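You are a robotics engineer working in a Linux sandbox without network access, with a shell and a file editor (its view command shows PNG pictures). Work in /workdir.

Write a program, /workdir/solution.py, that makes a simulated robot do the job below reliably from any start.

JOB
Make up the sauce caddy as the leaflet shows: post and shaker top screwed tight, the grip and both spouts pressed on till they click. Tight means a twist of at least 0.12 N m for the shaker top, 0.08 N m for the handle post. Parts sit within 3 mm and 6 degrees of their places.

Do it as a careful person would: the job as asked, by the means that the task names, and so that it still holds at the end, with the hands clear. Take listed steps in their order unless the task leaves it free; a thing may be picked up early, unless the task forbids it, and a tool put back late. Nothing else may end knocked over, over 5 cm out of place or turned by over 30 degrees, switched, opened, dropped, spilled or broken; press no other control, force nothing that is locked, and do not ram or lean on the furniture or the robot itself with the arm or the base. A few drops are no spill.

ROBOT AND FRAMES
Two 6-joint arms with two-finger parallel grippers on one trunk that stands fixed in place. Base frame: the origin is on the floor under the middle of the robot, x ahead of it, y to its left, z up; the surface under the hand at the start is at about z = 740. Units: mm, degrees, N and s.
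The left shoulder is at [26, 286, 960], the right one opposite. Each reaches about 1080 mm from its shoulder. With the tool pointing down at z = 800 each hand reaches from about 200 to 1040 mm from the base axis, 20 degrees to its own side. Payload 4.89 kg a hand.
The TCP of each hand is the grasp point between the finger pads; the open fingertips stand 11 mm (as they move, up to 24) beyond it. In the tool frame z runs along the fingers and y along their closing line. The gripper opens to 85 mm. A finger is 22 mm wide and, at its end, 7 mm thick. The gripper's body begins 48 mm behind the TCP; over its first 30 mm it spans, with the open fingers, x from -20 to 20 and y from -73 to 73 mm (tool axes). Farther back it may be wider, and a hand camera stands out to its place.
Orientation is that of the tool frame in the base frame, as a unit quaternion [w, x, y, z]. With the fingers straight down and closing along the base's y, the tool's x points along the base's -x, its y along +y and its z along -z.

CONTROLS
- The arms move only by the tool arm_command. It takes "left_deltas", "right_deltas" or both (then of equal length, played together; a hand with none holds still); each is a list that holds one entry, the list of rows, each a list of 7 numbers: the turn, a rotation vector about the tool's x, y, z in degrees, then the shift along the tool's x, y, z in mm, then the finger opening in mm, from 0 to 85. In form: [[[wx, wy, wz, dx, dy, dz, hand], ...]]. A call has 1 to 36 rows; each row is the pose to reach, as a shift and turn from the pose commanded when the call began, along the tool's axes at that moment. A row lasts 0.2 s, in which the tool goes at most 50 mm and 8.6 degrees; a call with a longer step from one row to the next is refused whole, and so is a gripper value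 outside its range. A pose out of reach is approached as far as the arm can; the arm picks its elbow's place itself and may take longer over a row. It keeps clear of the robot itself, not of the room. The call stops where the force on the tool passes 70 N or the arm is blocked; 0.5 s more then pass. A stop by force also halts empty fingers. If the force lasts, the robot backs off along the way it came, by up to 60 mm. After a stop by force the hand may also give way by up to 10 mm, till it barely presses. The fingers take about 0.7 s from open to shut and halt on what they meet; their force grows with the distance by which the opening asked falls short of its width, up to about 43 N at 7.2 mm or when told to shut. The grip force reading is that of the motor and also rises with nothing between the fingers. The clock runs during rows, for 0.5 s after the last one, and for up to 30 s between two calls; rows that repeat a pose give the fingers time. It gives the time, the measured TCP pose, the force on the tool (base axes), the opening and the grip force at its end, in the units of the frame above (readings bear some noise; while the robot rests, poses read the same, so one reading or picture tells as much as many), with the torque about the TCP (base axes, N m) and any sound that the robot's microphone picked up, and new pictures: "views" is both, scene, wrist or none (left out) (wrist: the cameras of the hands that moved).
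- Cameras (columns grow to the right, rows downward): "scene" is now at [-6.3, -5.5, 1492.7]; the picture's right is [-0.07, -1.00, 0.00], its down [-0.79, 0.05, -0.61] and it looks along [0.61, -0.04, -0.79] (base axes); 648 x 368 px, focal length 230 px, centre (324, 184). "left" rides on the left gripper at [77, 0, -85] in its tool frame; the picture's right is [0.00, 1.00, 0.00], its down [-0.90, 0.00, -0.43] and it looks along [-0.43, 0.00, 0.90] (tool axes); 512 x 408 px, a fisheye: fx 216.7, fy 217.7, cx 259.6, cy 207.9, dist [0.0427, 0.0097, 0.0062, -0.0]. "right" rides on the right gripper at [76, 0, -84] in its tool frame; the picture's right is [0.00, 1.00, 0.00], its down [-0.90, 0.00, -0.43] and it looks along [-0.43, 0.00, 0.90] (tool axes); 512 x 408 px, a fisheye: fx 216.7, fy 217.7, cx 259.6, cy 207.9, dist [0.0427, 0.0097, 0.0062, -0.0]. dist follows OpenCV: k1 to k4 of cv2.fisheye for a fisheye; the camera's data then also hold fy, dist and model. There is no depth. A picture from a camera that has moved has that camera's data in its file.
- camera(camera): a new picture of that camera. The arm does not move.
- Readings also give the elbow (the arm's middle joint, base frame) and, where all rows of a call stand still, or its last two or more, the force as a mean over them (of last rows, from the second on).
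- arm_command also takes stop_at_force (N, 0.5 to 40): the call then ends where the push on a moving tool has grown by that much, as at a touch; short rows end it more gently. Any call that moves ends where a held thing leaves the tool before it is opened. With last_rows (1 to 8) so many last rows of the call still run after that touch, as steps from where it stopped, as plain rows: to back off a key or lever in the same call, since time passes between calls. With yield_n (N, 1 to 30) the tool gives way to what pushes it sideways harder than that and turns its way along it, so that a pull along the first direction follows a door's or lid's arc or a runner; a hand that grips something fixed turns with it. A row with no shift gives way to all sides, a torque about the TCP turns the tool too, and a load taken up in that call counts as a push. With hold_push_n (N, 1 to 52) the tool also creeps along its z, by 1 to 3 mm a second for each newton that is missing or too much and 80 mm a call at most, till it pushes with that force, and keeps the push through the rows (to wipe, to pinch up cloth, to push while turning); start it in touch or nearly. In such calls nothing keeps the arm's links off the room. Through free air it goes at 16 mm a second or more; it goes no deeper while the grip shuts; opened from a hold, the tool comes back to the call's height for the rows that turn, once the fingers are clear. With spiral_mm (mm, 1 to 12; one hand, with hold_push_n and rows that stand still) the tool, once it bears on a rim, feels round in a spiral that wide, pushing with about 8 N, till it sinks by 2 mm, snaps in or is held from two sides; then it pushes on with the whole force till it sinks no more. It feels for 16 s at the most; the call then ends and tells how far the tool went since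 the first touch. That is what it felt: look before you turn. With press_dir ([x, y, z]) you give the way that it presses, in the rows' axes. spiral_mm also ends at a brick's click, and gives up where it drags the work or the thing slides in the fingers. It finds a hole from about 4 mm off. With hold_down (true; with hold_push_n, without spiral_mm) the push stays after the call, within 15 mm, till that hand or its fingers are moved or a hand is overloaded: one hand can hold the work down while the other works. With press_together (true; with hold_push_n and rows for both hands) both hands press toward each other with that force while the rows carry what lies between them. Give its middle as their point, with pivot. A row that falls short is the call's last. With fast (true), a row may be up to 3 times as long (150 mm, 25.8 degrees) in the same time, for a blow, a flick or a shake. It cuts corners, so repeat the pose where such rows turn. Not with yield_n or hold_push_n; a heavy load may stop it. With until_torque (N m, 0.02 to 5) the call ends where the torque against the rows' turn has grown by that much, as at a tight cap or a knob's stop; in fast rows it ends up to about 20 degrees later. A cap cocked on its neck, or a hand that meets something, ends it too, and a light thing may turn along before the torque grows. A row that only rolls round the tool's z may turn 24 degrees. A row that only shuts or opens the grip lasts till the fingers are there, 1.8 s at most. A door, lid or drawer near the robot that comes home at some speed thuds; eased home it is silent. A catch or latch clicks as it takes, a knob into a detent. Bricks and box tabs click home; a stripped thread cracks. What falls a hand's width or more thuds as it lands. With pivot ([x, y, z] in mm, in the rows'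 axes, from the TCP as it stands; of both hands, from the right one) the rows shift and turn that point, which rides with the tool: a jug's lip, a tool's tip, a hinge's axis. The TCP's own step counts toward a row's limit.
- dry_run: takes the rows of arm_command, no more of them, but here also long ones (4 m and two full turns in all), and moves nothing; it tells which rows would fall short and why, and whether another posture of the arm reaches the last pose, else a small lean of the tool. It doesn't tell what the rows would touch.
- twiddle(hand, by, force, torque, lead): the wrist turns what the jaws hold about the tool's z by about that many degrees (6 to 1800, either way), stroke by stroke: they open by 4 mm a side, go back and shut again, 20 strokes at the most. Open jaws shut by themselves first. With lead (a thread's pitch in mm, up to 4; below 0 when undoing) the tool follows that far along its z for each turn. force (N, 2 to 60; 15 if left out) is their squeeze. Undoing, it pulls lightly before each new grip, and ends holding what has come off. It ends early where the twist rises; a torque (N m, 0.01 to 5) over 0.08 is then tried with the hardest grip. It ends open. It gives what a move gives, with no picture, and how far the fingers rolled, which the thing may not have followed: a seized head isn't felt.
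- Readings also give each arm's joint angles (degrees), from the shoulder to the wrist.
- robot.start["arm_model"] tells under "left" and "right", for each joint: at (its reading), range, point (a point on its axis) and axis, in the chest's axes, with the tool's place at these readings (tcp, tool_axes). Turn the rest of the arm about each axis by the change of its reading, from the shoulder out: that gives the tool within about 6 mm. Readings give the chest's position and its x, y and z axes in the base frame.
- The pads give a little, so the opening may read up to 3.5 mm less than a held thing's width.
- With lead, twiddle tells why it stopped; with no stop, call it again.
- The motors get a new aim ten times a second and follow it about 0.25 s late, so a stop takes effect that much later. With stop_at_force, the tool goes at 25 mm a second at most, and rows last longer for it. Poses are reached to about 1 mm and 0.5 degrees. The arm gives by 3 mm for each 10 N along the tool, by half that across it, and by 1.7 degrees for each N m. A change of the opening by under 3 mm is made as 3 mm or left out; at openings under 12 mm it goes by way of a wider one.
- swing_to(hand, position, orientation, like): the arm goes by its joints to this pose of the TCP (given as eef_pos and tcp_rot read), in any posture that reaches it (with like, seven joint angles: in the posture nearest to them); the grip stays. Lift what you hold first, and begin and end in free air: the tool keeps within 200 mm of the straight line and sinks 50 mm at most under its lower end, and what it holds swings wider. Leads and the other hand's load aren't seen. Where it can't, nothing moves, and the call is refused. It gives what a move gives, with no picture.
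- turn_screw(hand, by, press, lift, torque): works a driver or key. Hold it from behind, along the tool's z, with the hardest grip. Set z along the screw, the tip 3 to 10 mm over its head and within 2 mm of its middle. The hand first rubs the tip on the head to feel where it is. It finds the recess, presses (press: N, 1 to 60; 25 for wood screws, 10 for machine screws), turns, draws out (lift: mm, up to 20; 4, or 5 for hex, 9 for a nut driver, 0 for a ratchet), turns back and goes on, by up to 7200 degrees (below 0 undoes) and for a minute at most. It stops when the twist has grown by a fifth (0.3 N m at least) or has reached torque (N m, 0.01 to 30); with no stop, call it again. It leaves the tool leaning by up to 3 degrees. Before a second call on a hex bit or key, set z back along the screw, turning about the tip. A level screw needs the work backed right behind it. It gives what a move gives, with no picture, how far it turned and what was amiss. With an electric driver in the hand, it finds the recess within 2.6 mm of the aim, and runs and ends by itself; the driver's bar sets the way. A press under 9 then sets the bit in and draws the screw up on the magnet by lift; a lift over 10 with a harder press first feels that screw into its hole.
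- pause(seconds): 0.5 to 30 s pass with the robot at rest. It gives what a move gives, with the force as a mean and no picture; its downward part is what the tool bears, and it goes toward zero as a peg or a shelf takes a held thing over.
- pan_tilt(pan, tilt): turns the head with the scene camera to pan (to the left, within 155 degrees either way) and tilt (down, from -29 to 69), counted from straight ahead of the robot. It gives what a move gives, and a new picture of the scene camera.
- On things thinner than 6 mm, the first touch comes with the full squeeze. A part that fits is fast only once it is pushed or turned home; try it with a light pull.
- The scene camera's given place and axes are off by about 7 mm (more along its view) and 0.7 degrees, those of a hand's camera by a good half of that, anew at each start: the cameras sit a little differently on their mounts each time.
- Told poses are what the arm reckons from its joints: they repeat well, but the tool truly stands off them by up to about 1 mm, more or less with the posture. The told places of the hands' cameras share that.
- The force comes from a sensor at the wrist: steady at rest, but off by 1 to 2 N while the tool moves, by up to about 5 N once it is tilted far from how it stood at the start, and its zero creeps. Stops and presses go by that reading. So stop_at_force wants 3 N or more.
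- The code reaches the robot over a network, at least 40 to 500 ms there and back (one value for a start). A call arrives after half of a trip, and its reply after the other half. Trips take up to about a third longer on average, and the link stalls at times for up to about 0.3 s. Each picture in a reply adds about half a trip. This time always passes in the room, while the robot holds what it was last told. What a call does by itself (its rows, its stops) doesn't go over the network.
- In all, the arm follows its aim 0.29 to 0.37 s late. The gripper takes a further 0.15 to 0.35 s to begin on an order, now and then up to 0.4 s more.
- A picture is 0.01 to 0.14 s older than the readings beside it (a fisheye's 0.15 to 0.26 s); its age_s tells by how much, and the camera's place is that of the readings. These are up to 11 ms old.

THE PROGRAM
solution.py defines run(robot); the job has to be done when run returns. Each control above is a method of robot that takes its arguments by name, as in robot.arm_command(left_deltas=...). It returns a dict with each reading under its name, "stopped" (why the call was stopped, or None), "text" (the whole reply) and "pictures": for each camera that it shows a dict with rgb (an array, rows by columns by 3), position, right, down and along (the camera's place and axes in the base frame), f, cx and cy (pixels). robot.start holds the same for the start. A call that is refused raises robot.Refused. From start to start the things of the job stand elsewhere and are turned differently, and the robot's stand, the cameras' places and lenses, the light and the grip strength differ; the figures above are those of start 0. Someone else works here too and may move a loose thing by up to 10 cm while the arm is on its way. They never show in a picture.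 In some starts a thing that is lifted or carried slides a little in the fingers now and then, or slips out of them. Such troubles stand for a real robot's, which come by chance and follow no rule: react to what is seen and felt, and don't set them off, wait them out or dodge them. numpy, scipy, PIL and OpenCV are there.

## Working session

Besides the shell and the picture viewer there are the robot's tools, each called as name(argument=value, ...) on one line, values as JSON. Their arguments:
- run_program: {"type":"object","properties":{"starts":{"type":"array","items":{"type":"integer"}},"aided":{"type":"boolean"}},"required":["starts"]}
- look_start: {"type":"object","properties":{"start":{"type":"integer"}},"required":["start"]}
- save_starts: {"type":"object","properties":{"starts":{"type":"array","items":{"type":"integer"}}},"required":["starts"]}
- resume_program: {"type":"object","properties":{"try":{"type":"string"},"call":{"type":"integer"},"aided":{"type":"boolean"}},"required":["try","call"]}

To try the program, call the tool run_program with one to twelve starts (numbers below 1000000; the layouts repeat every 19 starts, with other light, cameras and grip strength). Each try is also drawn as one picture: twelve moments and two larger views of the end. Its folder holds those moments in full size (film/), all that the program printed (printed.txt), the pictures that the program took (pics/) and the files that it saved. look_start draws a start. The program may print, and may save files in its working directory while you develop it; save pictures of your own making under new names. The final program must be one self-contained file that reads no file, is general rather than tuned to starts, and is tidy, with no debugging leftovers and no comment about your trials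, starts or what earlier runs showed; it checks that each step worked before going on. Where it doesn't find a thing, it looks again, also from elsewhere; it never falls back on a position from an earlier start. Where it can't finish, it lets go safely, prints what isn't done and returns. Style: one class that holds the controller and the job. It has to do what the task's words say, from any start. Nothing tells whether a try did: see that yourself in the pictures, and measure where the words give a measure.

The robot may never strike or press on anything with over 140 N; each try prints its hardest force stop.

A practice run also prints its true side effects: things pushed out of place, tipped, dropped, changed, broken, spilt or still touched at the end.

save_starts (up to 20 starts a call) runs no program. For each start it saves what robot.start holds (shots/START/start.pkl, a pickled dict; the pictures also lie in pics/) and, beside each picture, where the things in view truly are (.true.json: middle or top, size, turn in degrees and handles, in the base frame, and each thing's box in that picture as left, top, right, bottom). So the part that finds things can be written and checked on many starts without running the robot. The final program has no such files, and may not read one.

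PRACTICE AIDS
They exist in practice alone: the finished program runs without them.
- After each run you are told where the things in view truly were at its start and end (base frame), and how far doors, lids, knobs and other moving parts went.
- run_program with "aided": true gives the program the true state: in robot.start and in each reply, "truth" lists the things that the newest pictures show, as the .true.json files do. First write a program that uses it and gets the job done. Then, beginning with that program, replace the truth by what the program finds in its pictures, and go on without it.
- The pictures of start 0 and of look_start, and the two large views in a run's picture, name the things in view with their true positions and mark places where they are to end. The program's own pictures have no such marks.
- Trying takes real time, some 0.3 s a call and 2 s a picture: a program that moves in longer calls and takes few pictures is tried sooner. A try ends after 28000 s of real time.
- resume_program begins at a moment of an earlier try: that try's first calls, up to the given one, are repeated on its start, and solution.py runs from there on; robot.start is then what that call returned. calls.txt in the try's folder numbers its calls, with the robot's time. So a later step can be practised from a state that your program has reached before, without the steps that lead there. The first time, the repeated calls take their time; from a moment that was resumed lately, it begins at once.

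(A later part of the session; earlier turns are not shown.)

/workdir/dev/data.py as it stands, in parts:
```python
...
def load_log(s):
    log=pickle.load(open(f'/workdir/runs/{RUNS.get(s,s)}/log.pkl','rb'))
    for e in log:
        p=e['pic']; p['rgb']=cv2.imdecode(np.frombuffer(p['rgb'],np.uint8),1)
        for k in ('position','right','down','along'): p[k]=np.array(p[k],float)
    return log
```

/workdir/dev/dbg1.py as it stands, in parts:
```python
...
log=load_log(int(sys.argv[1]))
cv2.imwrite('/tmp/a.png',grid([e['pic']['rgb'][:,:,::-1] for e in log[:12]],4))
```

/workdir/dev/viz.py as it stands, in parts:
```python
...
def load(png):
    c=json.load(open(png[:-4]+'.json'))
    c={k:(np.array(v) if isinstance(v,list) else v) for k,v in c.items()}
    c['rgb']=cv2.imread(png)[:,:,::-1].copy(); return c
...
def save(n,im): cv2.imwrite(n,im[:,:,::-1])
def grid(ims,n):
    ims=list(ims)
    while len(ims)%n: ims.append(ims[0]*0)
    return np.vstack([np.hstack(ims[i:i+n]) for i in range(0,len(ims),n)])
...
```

```bash
cd /workdir && cat src/e_steps.py src/x_aid.py
```

```text
    # -------------------------------------------------------------------------------------------------------- steps

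    def grasp(self, hand, name, width):
        found = self.fingers(hand, 0)
        if abs(found - width) > 2.5:
            raise RuntimeError("the fingers closed to %.1f mm, not on the %s" % (found, PARTS[name].label))

    def take(self, hand, name, place):
        """Note that a part is now in the hand, with its place in the tool's axes."""
        position, axes = self.frame(hand)
        self.places.pop(name)
        self.held = SimpleNamespace(hand=hand, name=name, place=((place[0] - position) @ axes, place[1] @ axes),
                                    taken_at=self.pose(hand))

    def held_place(self):
        position, axes = self.frame(self.held.hand)
        return position + axes @ self.held.place[0], axes @ self.held.place[1]

    def release(self, opening):
        hand, name = self.held.hand, self.held.name
        self.places[name] = (self.held_place()[0], Z)
        self.held = None
        self.fingers(hand, opening)

    def stand_up(self, name):
        """Swing a lying part upright and set it down."""
        plan = self.plan_stand(name)
        hand = plan.hand
        self.fingers(hand, 34)
        self.travel(hand, plan.pick + UP * 45)
        self.confirm(hand, name)
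        plan = self.plan_stand(name)
        self.travel(hand, plan.pick + UP * 25)
        if self.feel(hand, plan.pick, force=6, step=5) and self.pose(hand)[2] > plan.pick[2] + 3:
            raise RuntimeError("the fingers met something over the " + PARTS[name].label)
        self.grasp(hand, name, PARTS[name].width)
        self.take(hand, name, self.places[name])
        self.rise(hand, 25)
        self.travel(hand, plan.put + UP * 35)
        self.aim(name)
        self.feel(hand, plan.put - UP * 12, step=4)
        self.release(34)
        away = self.pose(hand)
        away[:3] -= 45 * tool_axes(away)[:, 2]
        self.move(hand, away, step=15)

    def fetch(self, name):
        """Pick up an upright part, centring it between the fingers from two sides."""
        spec = PARTS[name]
        plan = self.plan_carry(name, self.places[name][0], self.home(name))
        hand, opening = plan.hand, spec.width + 18
        self.fingers(hand, opening)
        self.travel(hand, grasp_pose(name, self.places[name][0], plan.pick_yaw, plan.lean)
                    + UP * (spec.height - spec.hold + 20))
        origin = self.confirm(hand, name)[0]
        grasp = grasp_pose(name, origin, plan.pick_yaw, plan.lean)
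        self.move(hand, grasp + UP * (spec.height - spec.hold + 8))
        if self.feel(hand, grasp, force=6, step=5) and self.pose(hand)[2] > grasp[2] + 2:
            raise RuntimeError("the fingers met something over the " + spec.label)
        self.grasp(hand, name, spec.width)
        for turn in (90, -90, 70, -70, 50, -50):
            sweep = grasp_pose(name, origin, plan.pick_yaw + np.linspace(0, turn, 13), plan.lean)
            if self.clearance(hand, sweep, spec.width + 12, (name,)).min() > 5:
                self.fingers(hand, spec.width + 12)
                self.move(hand, *sweep[1:])
                self.grasp(hand, name, spec.width)
                break
        position, axes = self.frame(hand)
        self.take(hand, name, (np.r_[(position + axes[:, 2] * tip_reach(spec.width))[:2], origin[2]], Z))
        self.rise(hand, 25)
        return plan

    def insert(self, name, plan):
        """Lower the held part onto or into its place, trying round about if it lands on a rim."""
        spec, hand = PARTS[name], plan.hand
        sink = spec.entry - (THREADS[name].length - 0.3 if name in THREADS else name in PRESSED)

        def pose_at(origin):
            return pose_with(self.held.place[0], origin, plan.put_yaw, plan.lean)

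        self.travel(hand, pose_at(self.home(name) + Z * (spec.entry + 30)))
        target, shift, touches = self.aim(name), np.zeros(3), []
        for _ in range(30):
            rim = max([0] + [touch[2] for touch in touches])
            self.move(hand, pose_at(target + shift + Z * (spec.entry + rim + 9)), step=15)
            self.feel(hand, pose_at(target + shift - Z * 5), force=5)
            if spec.host == "post" and len(touches) % 8 == 0 and self.held_place()[0][2] > target[2] + 6:
                self.push(hand, 8, spiral_mm=5)  # the post stands firm enough to be rubbed on; bottles would sway
                self.ease(hand)
            touch = self.held_place()[0] - target - Z * spec.entry
            if touch[2] < -spec.entry - 3.5:
                break
            if touch[2] < rim - 0.6 * sink:
                return
            touches.append(touch)
            shift = next_probe(touches, spec.play, sink)
            self.rise(hand, rim + 7 - touch[2])
        raise RuntimeError("the %s did not go into its place" % spec.label)

    def clicked(self):
        return any("snap" in sound or "click" in sound for sound in self.heard)

    def press(self, name, plan):
        """Push a cap home till it clicks: first in the fingers, then harder with the fingertips on its top."""
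        spec, hand = PARTS[name], plan.hand
        for force in (12, 20):
            if not self.clicked():
                self.push(hand, force)
        self.ease(hand)
        self.release(spec.width + 12)
        origin = np.r_[self.places[name][0][:2], self.home(name)[2]]
        self.places[name] = (origin, Z)
        self.rise(hand, spec.height - spec.hold + 8)
        if self.clicked():
            return
        shoulder, yaws = origin + Z * (spec.height if name == "grip" else 19), np.arange(-195, 196, 15.0)
        poses = np.vstack([tip_pose(shoulder, yaws, lean, 13) for lean in (0, 10, -10)])
        pose = poses[np.argmax(self.merit(hand, poses, 13, (name, spec.host)) - abs(poses[:, 4]) / 2)]
        self.fingers(hand, 13)
        self.travel(hand, pose + UP * 20)
        self.feel(hand, pose - UP * 5)
        for force in (25, 33, 41, 47, 52):
            if not self.clicked():
                self.push(hand, force)
        self.ease(hand)
        self.rise(hand, 25)
        if not self.clicked():
            raise RuntimeError("the %s did not click" % spec.label)

    def screw(self, name, plan):
        """Run a part down its thread stroke by stroke, till the twist has stayed high through two strokes."""
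        spec, thread = PARTS[name], THREADS[name]
        self.release(spec.width + 10)
        centre = np.r_[self.places[name][0][:2], self.home(name)[2]]
        strokes = self.plan_strokes(name, centre, plan.hand)
        hand, turned, tight, running = strokes.hand, 0.0, 0, []
        self.rise(plan.hand, spec.height - spec.hold + 12)
        self.fingers(hand, spec.width + 10)
        start = grasp_pose(name, centre + Z * thread.length, strokes.first, strokes.lean)
        self.travel(hand, start + UP * (spec.height - spec.hold + 12))
        self.feel(hand, start, force=6, step=5)
        while tight < 2:
            if turned > thread.turn + 900:
                raise RuntimeError("the %s does not get tight" % spec.label)
            self.grasp(hand, name, spec.width)
            final = tight > 0 or turned >= thread.turn
            sweep = min(strokes.sweep, 60 if final else thread.turn + 20 - turned)
            rest = self.twist(hand)
            self.push(hand, thread.final_push if final else thread.push, sweep)
            turned, twist = turned + sweep, self.twist(hand) - rest
            if turned < thread.turn - 30:
                running.append(twist)
            tight = tight + 1 if twist - np.median(running) > thread.twist else 0
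            self.trace("stroke %s turned %d twist %.3f" % (name, turned, twist), hand)
            self.ease(hand)
            self.fingers(hand, spec.width + 10)
            if tight < 2:
                origin = centre + Z * thread.length * max(0.0, 1 - turned / thread.turn)
                yaws = np.linspace(strokes.first - sweep, strokes.first, int(np.ceil(sweep / 7.5)) + 1)
                self.move(hand, *grasp_pose(name, origin, yaws[1:], strokes.lean))
        self.places[name] = (centre, Z)
        self.rise(hand, spec.height - spec.hold + 20)
        return hand

    def fit(self, name):
        spec = PARTS[name]
        if self.places[name][1][2] < 0.9:
            self.stand_up(name)
        plan = self.fetch(name)
        hand = plan.hand
        self.heard = []
        self.insert(name, plan)
        if name in PRESSED:
            self.press(name, plan)
        elif name in THREADS:
            hand = self.screw(name, plan)
        else:
            self.release(spec.width + 12)
            self.rise(hand, spec.height - spec.hold + 20)
        self.verify(hand, name)

    def let_go(self):
        """Put a held part back where it was taken, open the fingers and lift both hands clear."""
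        if self.held:
            hand, pose = self.held.hand, self.held.taken_at
            with suppress(RuntimeError, self.robot.Refused):
                self.rise(hand, 30)
                self.travel(hand, pose + UP * 25)
                self.feel(hand, pose - UP * 10)
        self.held = None
        for hand in HANDS:
            with suppress(RuntimeError, self.robot.Refused):
                self.fingers(hand, max(self.reading[hand + "_gripper_width"] + 14, 30))
                if self.pose(hand)[2] < 1000:
                    self.rise(hand, 60)

    def run(self):
        self.first_survey()
        for name in PARTS:
            for _ in range(4):
                try:
                    self.fit(name)
                    self.done.append(name)
                    break
                except (RuntimeError, self.robot.Refused) as trouble:
                    print("%s: %s" % (PARTS[name].label, trouble))
                    self.let_go()
                    self.survey()
            else:
                break
        for hand in HANDS:
            self.park(hand)
        print("not done:", [name for name in PARTS if name not in self.done])

import pickle, time, traceback
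np.set_printoptions(suppress=True,precision=1,linewidth=200)
FULL={'soy':'soy bottle','vinegar':'vinegar bottle','pot':'chilli pot','shaker':'pepper shaker','picks':'toothpick holder','lid':'chilli pot lid','post':'handle post','grip':'handle grip','red':'red spout','yellow':'yellow spout','top':'shaker top'}
def true_place(t,n):
    a=heading(t['yaw'])*np.sin(np.radians(t['tilt']))+Z*np.cos(np.radians(t['tilt']))
    return np.array(t['centre'])-a*PARTS[n].height/2,a
class Aided(SauceCaddyJob):
    def __init__(self,robot):
        super().__init__(robot); self.log=[]; self.truth={}; self.note(robot.start)
    def note(self,rep):
        for x in rep.get('truth') or []: self.truth[x['name']]=x
    def trace(self,tag,h):
        l=self.reading; print('   ',tag,'t',l['time_s'],h,self.pose(h),'F',l[h+'_contact_force'],'w',l[h+'_gripper_width'],l.get('heard',''))
    def shot(self,hand,tag):
        rep=self.robot.camera(camera=hand); self.note(rep); p=dict(rep['pictures'][hand]); p['rgb']=cv2.imencode('.png',p['rgb'])[1].tobytes()
        self.log.append(dict(tag=tag,hand=hand,pic=p,truth=dict(self.truth),seen=[x['name'] for x in rep['truth']],reading={k:v for k,v in self.reading.items() if k not in('pictures','truth','arm_model')},held=self.held and (self.held.name,self.held.place),done=list(self.done),places=dict(self.places)))
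    def from_truth(self):
        for n,k in FULL.items():
            if k in self.truth: self.places[n]=true_place(self.truth[k],n)
        t=self.truth['wooden caddy']; self.caddy=np.array([*t['centre'][:2],t['yaw']])
        t=self.truth['caddy leaflet']; self.leaflet=np.array([*(np.array(t['centre'])-73*heading(t['yaw']+90))[:2],t['yaw']+90])
        y=self.truth['clay lid']['centre'][1]+88 if 'clay lid' in self.truth else -440
        self.table=np.array([t['centre'][0]-400,t['centre'][0]+78,y,y+760])
    def first_survey(self):
        for h in HANDS: self.move(h,[500,170*SIDE[h],1060,0,0])
        for h in HANDS: self.shot(h,'first')
        self.note(self.robot.camera(camera='scene'))
        self.from_truth()
        for h in HANDS:
            for yaw,lean,d in ((0,0,240),(70,0,250),(-70,0,250)):
                p=pose_with(np.array([77,0,-85])+d*np.array([-.23,0,.97]),caddy_point(self.caddy,0,0,DECK),yaw,lean)
                while self.clearance(h,p,85)[0]<20 and p[2]<1080: p[2]+=15
                self.travel(h,p); self.shot(h,'calib')
            self.sweep(h)
        self.from_truth()
    def sweep(self,h):
        y=self.table[3]-130 if h=='left' else self.table[2]+130
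        for x in (self.table[1]-150,self.table[0]+190):
            self.travel(h,[x,y,980,0,0]); self.shot(h,'side')
    def survey(self):
        old=dict(self.places); self.note(self.robot.camera(camera='scene'))
        for h in HANDS:
            self.fingers(h,85); self.travel(h,[self.table[0]+200,self.caddy[1]+60*SIDE[h],1000,0,0]); self.shot(h,'again'); self.sweep(h)
        self.from_truth(); print('    SURVEY',{n:(np.round(o).tolist(),np.round(a,2).tolist()) for n,(o,a) in self.places.items() if n not in self.done and (n not in old or np.linalg.norm(o-old[n][0])>2)})
    def confirm(self,hand,name):
        self.shot(hand,'confirm '+name); old=self.places[name]; self.from_truth(); new=self.places[name]
        d=np.linalg.norm(new[0]-old[0])
        if d>2: print('    MOVED',name,old[0],new[0],new[1])
        if d>8 or new[1]@old[1]<.9: raise RuntimeError('moved')
        return new
    def aim(self,name):
        h=self.held.hand; self.shot(h,'aim '+name); old=self.caddy; self.from_truth(); o,a=self.places.pop(name)
        if np.abs(old-self.caddy).max()>1.5: print('    CADDY MOVED',old,self.caddy)
        p,R=self.frame(h); d=(o-p)@R-self.held.place[0]; da=a@R-self.held.place[1]
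        print('    in hand',name,d,np.degrees(da),'SLID' if np.linalg.norm(d)>1.8 or np.linalg.norm(da)>.04 else '')
        if np.linalg.norm(d)>2.5: print('SLID',name,d,np.degrees(da))
        host=PARTS[name].host
        return np.r_[self.places[host][0][:2],self.home(name)[2]] if host else self.home(name)
    def feel(self,hand,pose,**kw):
        r=super().feel(hand,pose,**kw)
        if self.held: print('    feel',self.held.name,r,self.held_place()[0]-self.home(self.held.name),self.reading[hand+'_contact_force'])
        return r
    def push(self,hand,force,turn=0.0,**kw):
        super().push(hand,force,turn,**kw)
        if not turn: self.trace('push %d'%force,hand)
    def let_go(self):
        for h in HANDS: self.trace('trouble',h)
        super().let_go()
    def verify(self,hand,name):
        self.shot(hand,'verify '+name); self.from_truth(); o,a=self.places[name]
        print('==',name,hand,'t',self.reading['time_s'],'off',o-self.home(name),'tilt',self.truth[FULL[name]]['tilt'],self.caddy,self.heard)
def run(robot):
    import io,contextlib
    j=Aided(robot); out=io.StringIO()
    with contextlib.redirect_stdout(out):
        try: j.run()
        except Exception: traceback.print_exc(file=out)
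    pickle.dump(j.log,open('log.pkl','wb')); open('trace.txt','w').write(out.getvalue())
    for l in out.getvalue().splitlines():
        if not l.startswith((' ','==')) or 'MOVED' in l or 'SURVEY' in l: print(l[:200])
```

```bash
cd /workdir && cat dev/data.py dev/t_calib.py dev/t_col.py dev/viz.py dev/tight.py; ls shots shots/0 shots/0/pics; cat shots/0/pics/*scene.true.json | head -120
```

```text
import pickle,sys,glob,os
sys.path.insert(0,'/workdir'); sys.path.insert(0,'/workdir/dev')
import numpy as np, cv2
np.set_printoptions(suppress=True,precision=2,linewidth=200)
RUNS={0:'022_start0',**{s:f'023_start{s}' for s in range(1,7)},**{s:f'027_start{s}' for s in range(7,19)}}
FULL={'soy':'soy bottle','vinegar':'vinegar bottle','pot':'chilli pot','shaker':'pepper shaker','picks':'toothpick holder','lid':'chilli pot lid','post':'handle post','grip':'handle grip','red':'red spout','yellow':'yellow spout','top':'shaker top'}
def load_log(s):
    log=pickle.load(open(f'/workdir/runs/{RUNS.get(s,s)}/log.pkl','rb'))
    for e in log:
        p=e['pic']; p['rgb']=cv2.imdecode(np.frombuffer(p['rgb'],np.uint8),1)
        for k in ('position','right','down','along'): p[k]=np.array(p[k],float)
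    return log
from data import *
import time
exec(open('/workdir/src/a_geometry.py').read()+open('/workdir/src/b_vision.py').read())
def frame(e):
    h=e['hand']; r=e['reading']; w,x,y,z=r[h+'_tcp_rot']; return np.array(r[h+'_eef_pos']),Rotation.from_quat([x,y,z,w]).as_matrix()
def view_of(e,mount):
    p,R=frame(e); return make_view(e['pic'],mount,p+hand_points(round(min(85,e['reading'][e['hand']+'_gripper_width'])))@R.T)
if __name__=='__main__':
  M={}; rng=np.random.default_rng(0)
  for s in range(19):
    if s==15: continue
    log=load_log(s); t=log[2]['truth']['wooden caddy']; c=np.array([*t['centre'][:2],t['yaw']])
    for h in HANDS:
        t0=time.time()
        V=[view_of(e,np.zeros(6)) for e in log[:12] if e['hand']==h]
        c1,m,q,n=fit_caddy(V,c+rng.normal(0,3,3),np.zeros(6),[(16,False),(8,False),(4,True),(2,True),(2,True)],True)
        q2=fit_caddy(V,c1+[0,0,180],m,[(2,True)])[2]
        print(s,h,c1-c,m,'%.2f %d flip %.2f  %.1fs'%(q,n,q2,time.time()-t0)); M[s,h]=m
  pickle.dump(M,open('/workdir/dev/mounts.pkl','wb'))
from t_calib import *
M=pickle.load(open('mounts.pkl','rb'))
def true_place(t,n):
    a=heading(t['yaw'])*np.sin(np.radians(t['tilt']))+Z*np.cos(np.radians(t['tilt']))
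    return np.array(t['centre'])-a*PARTS[n].height/2,a
D={}; rng=np.random.default_rng(0); tabs=[]
for s in range(19):
    if s==15: continue
    log=load_log(s)
    for i,e in enumerate(log):
        if e['tag'].split()[0] in ('aim','verify') or (i>12 and e['tag'] in('again','side')): continue
        v=view_of(e,M[s,e['hand']]); T=e['truth'] if i>1 else log[11]['truth']
        P={n:true_place(T[k],n) for n,k in FULL.items()}
        t=T['wooden caddy']; cad=np.array([*t['centre'][:2],t['yaw']]); lx=log[11]['truth']['caddy leaflet']['centre'][0]
        T2=log[11]['truth']; y0=T2['clay lid']['centre'][1]+88; x0=T2['clay lid']['centre'][0]-230
        sil={n:silhouette(v,[solid_points(n,p)],2) for n,p in P.items()}
        sil['post']=silhouette(v,[np.array(T['handle post']['centre'])+box_points((-80,80),(-80,80),(-10,20),200)]) if T['handle post']['tilt']>45 else sil['post']
        sc=silhouette(v,[on_caddy(cad,box_points((-105,105),(-64,64),(740,770),20))],2)
        anyp=np.any(list(sil.values()),0)
        G=box_points((x0+15,lx-95),(y0+15,y0+745),(740,740),6); ix=pixel_index(v,G); ok=(v.clear&~anyp&~sc)[ix]
        tab=v.log[ix][ok]
        if len(tab)<100: continue
        ref=np.median(tab,0); tabs.append((s,e['hand']=='left',i,*ref))
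        def add(k,x,n=60):
            if len(x): x=x[rng.choice(len(x),min(n,len(x)),False)]; D.setdefault(k,[]).append(np.c_[x,np.tile([*ref,s,e['hand']=='left',i],(len(x),1))])
        add('table',tab,150)
        G=on_caddy(cad,box_points((-100,100),(-60,60),(770,770),6)); ix=pixel_index(v,G); add('wood',v.log[ix][(v.clear&~anyp)[ix]])
        for n,(o,a) in P.items():
            if a[2]<.9 or n in e['done']: continue
            if np.linalg.norm(o-v.position)>450: continue
            p,nr,ar,co=surface(n,3); p=p+o; d=unit(v.position-p); ix=pixel_index(v,p)
            oth=np.any([m for k,m in sil.items() if k!=n],0); inner=cv2.erode(silhouette(v,[solid_points(n,(o,a))]).astype(np.uint8),np.ones((5,5),np.uint8))>0
            ok=(np.sum(nr*d,1)>.3)&(v.clear&~oth&~sc&inner)[ix]
            for c in set(co): add(n+':'+c,v.log[ix][ok&(co==c)],25)
D={k:np.vstack(x) for k,x in D.items()}; pickle.dump((D,np.array(tabs)),open('col.pkl','wb'))
for k,x in D.items():
    f=x[:,:3]-x[:,3:6]; F=np.c_[f[:,0]-f[:,1],f[:,2]-f[:,1],f.mean(1)]
    print('%-16s'%k,len(x),*np.percentile(F,[5,50,95],axis=0).T)
tabs=np.array(tabs)
for s in range(19):
    for h in (0,1):
        t=tabs[(tabs[:,0]==s)&(tabs[:,1]==h)][:,3:]
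        if len(t): F=np.c_[t[:,0]-t[:,1],t[:,2]-t[:,1],t.mean(1)]; print(s,h,F.mean(0),F.std(0),end=' | ' if h==0 else '\n')
import cv2, numpy as np, pickle, json, glob
def load(png):
    c=json.load(open(png[:-4]+'.json'))
    c={k:(np.array(v) if isinstance(v,list) else v) for k,v in c.items()}
    c['rgb']=cv2.imread(png)[:,:,::-1].copy(); return c
def proj(c,P):
    d=np.asarray(P,float)-c['position']
    x,y,z=d@c['right'],d@c['down'],d@c['along']
    if c.get('model')=='fisheye':
        r=np.hypot(x,y)+1e-9; t=np.arctan2(r,z); k=c['dist']
        td=t*(1+k[0]*t**2+k[1]*t**4+k[2]*t**6+k[3]*t**8)
        return np.stack([c['cx']+c['f']*td*x/r,c['cy']+c['fy']*td*y/r],-1)
    return np.stack([c['cx']+c['f']*x/z,c['cy']+c['f']*y/z],-1)
def plane(c,o,ex,ey,w,h,s):
    u,v=np.meshgrid(np.arange(int(w*s))/s-w/2,np.arange(int(h*s))/s-h/2)
    P=np.asarray(o,float)+u[...,None]*np.asarray(ex)+v[...,None]*np.asarray(ey)
    m=proj(c,P).astype(np.float32)
    return cv2.remap(c['rgb'],m[...,0],m[...,1],cv2.INTER_CUBIC)
def save(n,im): cv2.imwrite(n,im[:,:,::-1])
def grid(ims,n):
    ims=list(ims)
    while len(ims)%n: ims.append(ims[0]*0)
    return np.vstack([np.hstack(ims[i:i+n]) for i in range(0,len(ims),n)])
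def pinhole(c,target,half,px=480,up=(0,0,1)):
    d=np.asarray(target,float)-c['position']; d/=np.linalg.norm(d)
    if abs(d[2])>0.9: up=-c['down']
    ex=np.cross(d,up); ex/=np.linalg.norm(ex); ey=np.cross(d,ex)
    return plane(c,target,ex,ey,2*half,2*half,px/(2*half))[:px,:px]
import pickle,sys,glob
for d in sys.argv[1:]:
    try: log=pickle.load(open(d+'/log.pkl','rb'))
    except Exception: continue
    out=[d]
    for n,a,b in (('post','handle post','wooden caddy'),('top','shaker top','pepper shaker')):
        A=[e for e in log if e['tag']=='aim '+n]; B=[e for e in log if e['tag']=='verify '+n]
        if A and B:
            r=lambda e:e['truth'][a]['yaw']-e['truth'][b]['yaw']
            tot={'post':1440,'top':540}[n]
            out.append('%s %+.0f (host turned %.0f)'%(n,(r(A[-1])-r(B[-1])-tot+180)%360-180,(A[-1]['truth'][b]['yaw']-B[-1]['truth'][b]['yaw']+60)%360-60))
    print(*out)
shots:
0
1
10
11
12
13
14
15
16
17
18
2
3
4
5
6
7
8
9

shots/0:
pics
start.pkl

shots/0/pics:
000_left.json
000_left.png
000_left.true.json
000_right.json
000_right.png
000_right.true.json
000_scene.json
000_scene.png
000_scene.true.json
{"time_s": 0.0, "things": [{"name": "wooden caddy", "centre": [530.0, -11.0, 761.0], "size": [210.0, 128.0, 42.0], "yaw": -90.0, "tilt": 0, "foot_top_z": [740.0, 782.0], "box": [285, 176, 342, 210]}, {"name": "soy bottle", "centre": [740.0, -281.0, 794.0], "size": [46.0, 46.0, 108.0], "yaw": -55.0, "tilt": 0, "foot_top_z": [740.0, 848.0], "box": [364, 135, 376, 157]}, {"name": "vinegar bottle", "centre": [633.0, -261.0, 799.0], "size": [42.0, 42.0, 118.0], "yaw": 88.0, "tilt": 0, "foot_top_z": [740.0, 858.0], "box": [365, 151, 378, 175]}, {"name": "chilli pot", "centre": [384.0, 34.0, 766.0], "size": [48.0, 48.0, 52.0], "yaw": -115.0, "tilt": 0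, "foot_top_z": [740.0, 792.0], "box": [295, 215, 310, 234]}, {"name": "pepper shaker", "centre": [565.0, 235.0, 776.0], "size": [36.0, 36.0, 73.0], "yaw": 20.0, "tilt": 0, "foot_top_z": [740.0, 813.0], "box": [243, 177, 256, 195]}, {"name": "toothpick holder", "centre": [425.0, 200.0, 776.0], "size": [31.0, 31.0, 72.0], "yaw": 49.0, "tilt": 0, "foot_top_z": [740.0, 812.0], "box": [249, 208, 261, 225]}, {"name": "chilli pot lid", "centre": [457.0, -292.0, 754.0], "size": [48.0, 48.0, 28.0], "yaw": -19.0, "tilt": 0, "foot_top_z": [740.0, 768.0], "box": [381, 199, 394, 210]}, {"name": "handle post", "centre": [566.0, -269.0, 751.0], "size": [32.0, 32.0, 146.0], "yaw": 98.0, "tilt": 95, "foot_top_z": [730.0, 773.0], "box": [358, 174, 394, 187]}, {"name": "handle grip", "centre": [390.0, -135.0, 753.0], "size": [34.0, 34.0, 26.0], "yaw": -117.0, "tilt": 0, "foot_top_z": [740.0, 766.0], "box": [345, 216, 355, 226]}, {"name": "red spout", "centre": [408.0, -205.0, 756.0], "size": [28.0, 28.0, 33.0], "yaw": 28.0, "tilt": 0, "foot_top_z": [740.0, 773.0], "box": [363, 213, 372, 221]}, {"name": "yellow spout", "centre": [342.0, -40.0, 756.0], "size": [28.0, 28.0, 33.0], "yaw": -79.0, "tilt": 0, "foot_top_z": [740.0, 773.0], "box": [320, 232, 329, 242]}, {"name": "shaker top", "centre": [495.0, 226.0, 749.0], "size": [35.0, 35.0, 18.0], "yaw": -170.0, "tilt": 0, "foot_top_z": [740.0, 758.0], "box": [247, 200, 257, 210]}, {"name": "caddy leaflet", "centre": [712.0, 62.0, 883.0], "size": [420.0, 145.0, 287.0], "yaw": -88.0, "tilt": 0, "foot_top_z": [740.0, 1027.0], "box": [226, 97, 345, 178]}, {"name": "clay lid", "centre": [545.0, -463.0, 754.0], "size": [56.0, 56.0, 29.0], "yaw": -90.0, "tilt": 0, "foot_top_z": [740.0, 769.0], "box": [416, 178, 430, 189]}, {"name": "tea strainer",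 "centre": [545.0, -550.0, 765.0], "size": [56.0, 56.0, 50.0], "yaw": -90.0, "tilt": 0, "foot_top_z": [740.0, 790.0], "box": [437, 171, 455, 187]}, {"name": "clay cup", "centre": [545.0, -636.0, 765.0], "size": [54.0, 53.0, 50.0], "yaw": -90.0, "tilt": 0, "foot_top_z": [740.0, 790.0], "box": [458, 170, 476, 186]}]}
```

View /workdir/start0/pics/000_scene.png

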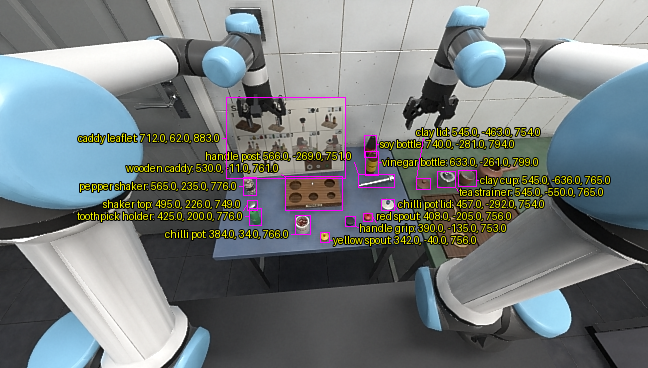

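```bash
cd /workdir/dev && cat > t_show.py <<'E'
from data import *
import viz
s=int(sys.argv[1]); log=load_log(s)
idx=[int(x) for x in sys.argv[2].split(',')] if len(sys.argv)>2 else range(12)
ims=[]
for i in idx:
    e=log[i]; im=e['pic']['rgb'].copy(); cv2.putText(im,'%d %s %s'%(i,e['hand'],e['tag']),(5,15),0,.5,(255,255,0),1); ims.append(im)
viz.save('/tmp/a.png',viz.grid(ims,4 if len(ims)>6 else 3))
E
python3 t_show.py 3
```

```text
(no output)
```

View /tmp/a.png

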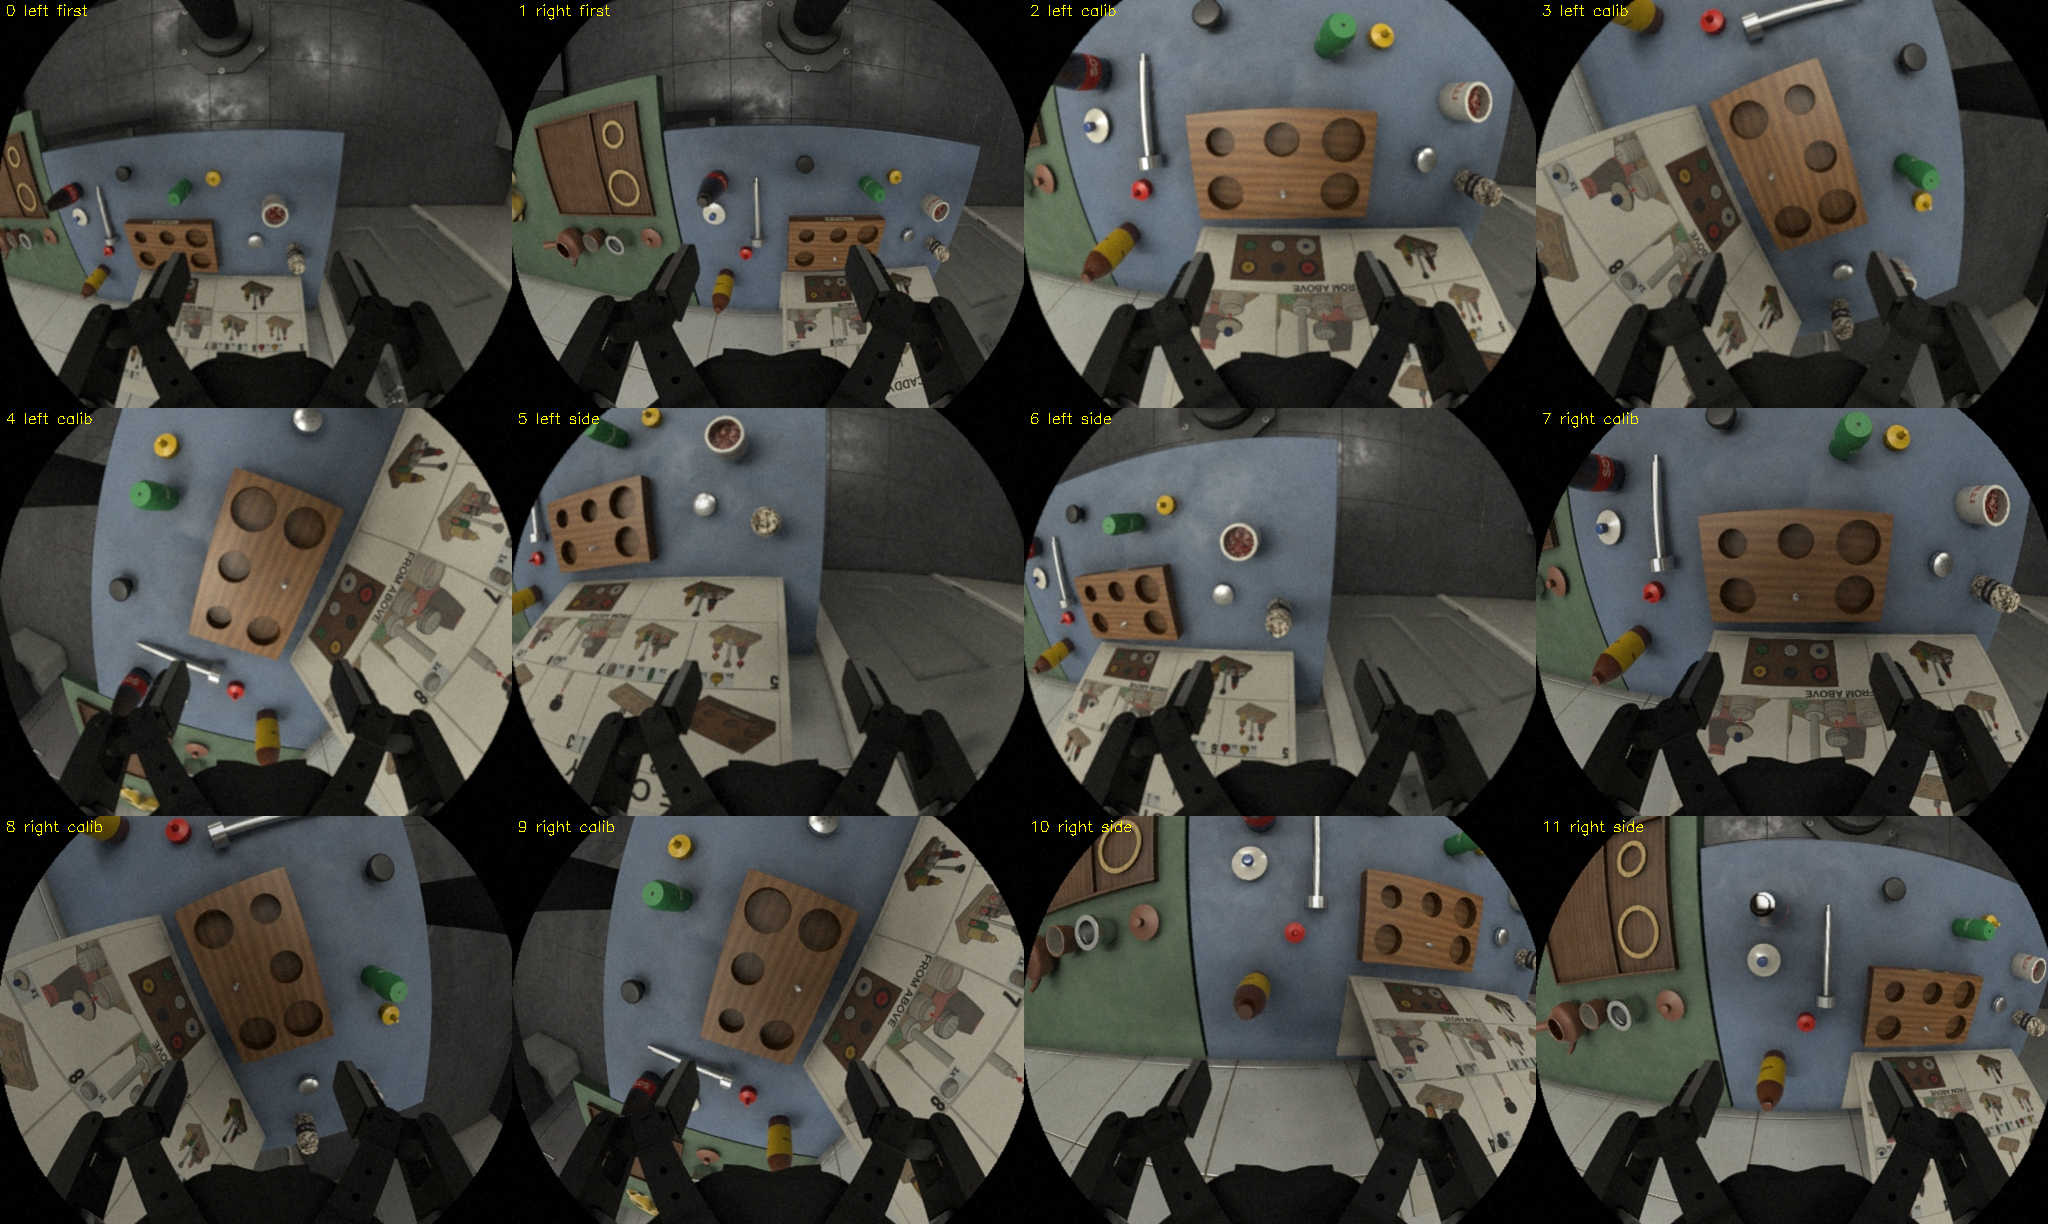

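```bash
cd /workdir/dev && python3 -c "import matplotlib; print(matplotlib.__version__)"; python3 -c "import sklearn"; cat > t_scat.py <<'E'
import pickle,numpy as np,cv2,viz
D,tabs=pickle.load(open('col.pkl','rb'))
ims=[]
for k,x in D.items():
    f=x[:,:3]-x[:,3:6]; F=np.c_[f[:,0]-f[:,1],f[:,2]-f[:,1],f.mean(1)]
    col=np.clip(np.exp(f+np.log([105,115,135]))-10,0,255)
    im=np.full((200,400,3),200,np.uint8)
    for (a,b,l),c in list(zip(F,col))[::max(1,len(F)//3000)]:
        cv2.circle(im,(int(70+a*80),int(30-b*80)),1,c.tolist(),-1)
        cv2.circle(im,(int(270+(a-b)*60),int(80-l*60)),1,c.tolist(),-1)
    cv2.line(im,(70,0),(70,200),(0,0,255)); cv2.line(im,(0,30),(200,30),(0,0,255)); cv2.line(im,(270,0),(270,200),(0,0,255)); cv2.line(im,(200,80),(400,80),(0,0,255))
    cv2.putText(im,k,(5,190),0,.5,(0,0,0)); ims.append(im)
viz.save('/tmp/a.png',viz.grid(ims,4))
E
python3 t_scat.py
```

```text
Traceback (most recent call last):
  File "<string>", line 1, in <module>
    import matplotlib; print(matplotlib.__version__)
    ^^^^^^^^^^^^^^^^^
ModuleNotFoundError: No module named 'matplotlib'
Traceback (most recent call last):
  File "<string>", line 1, in <module>
    import sklearn
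ModuleNotFoundError: No module named 'sklearn'
```

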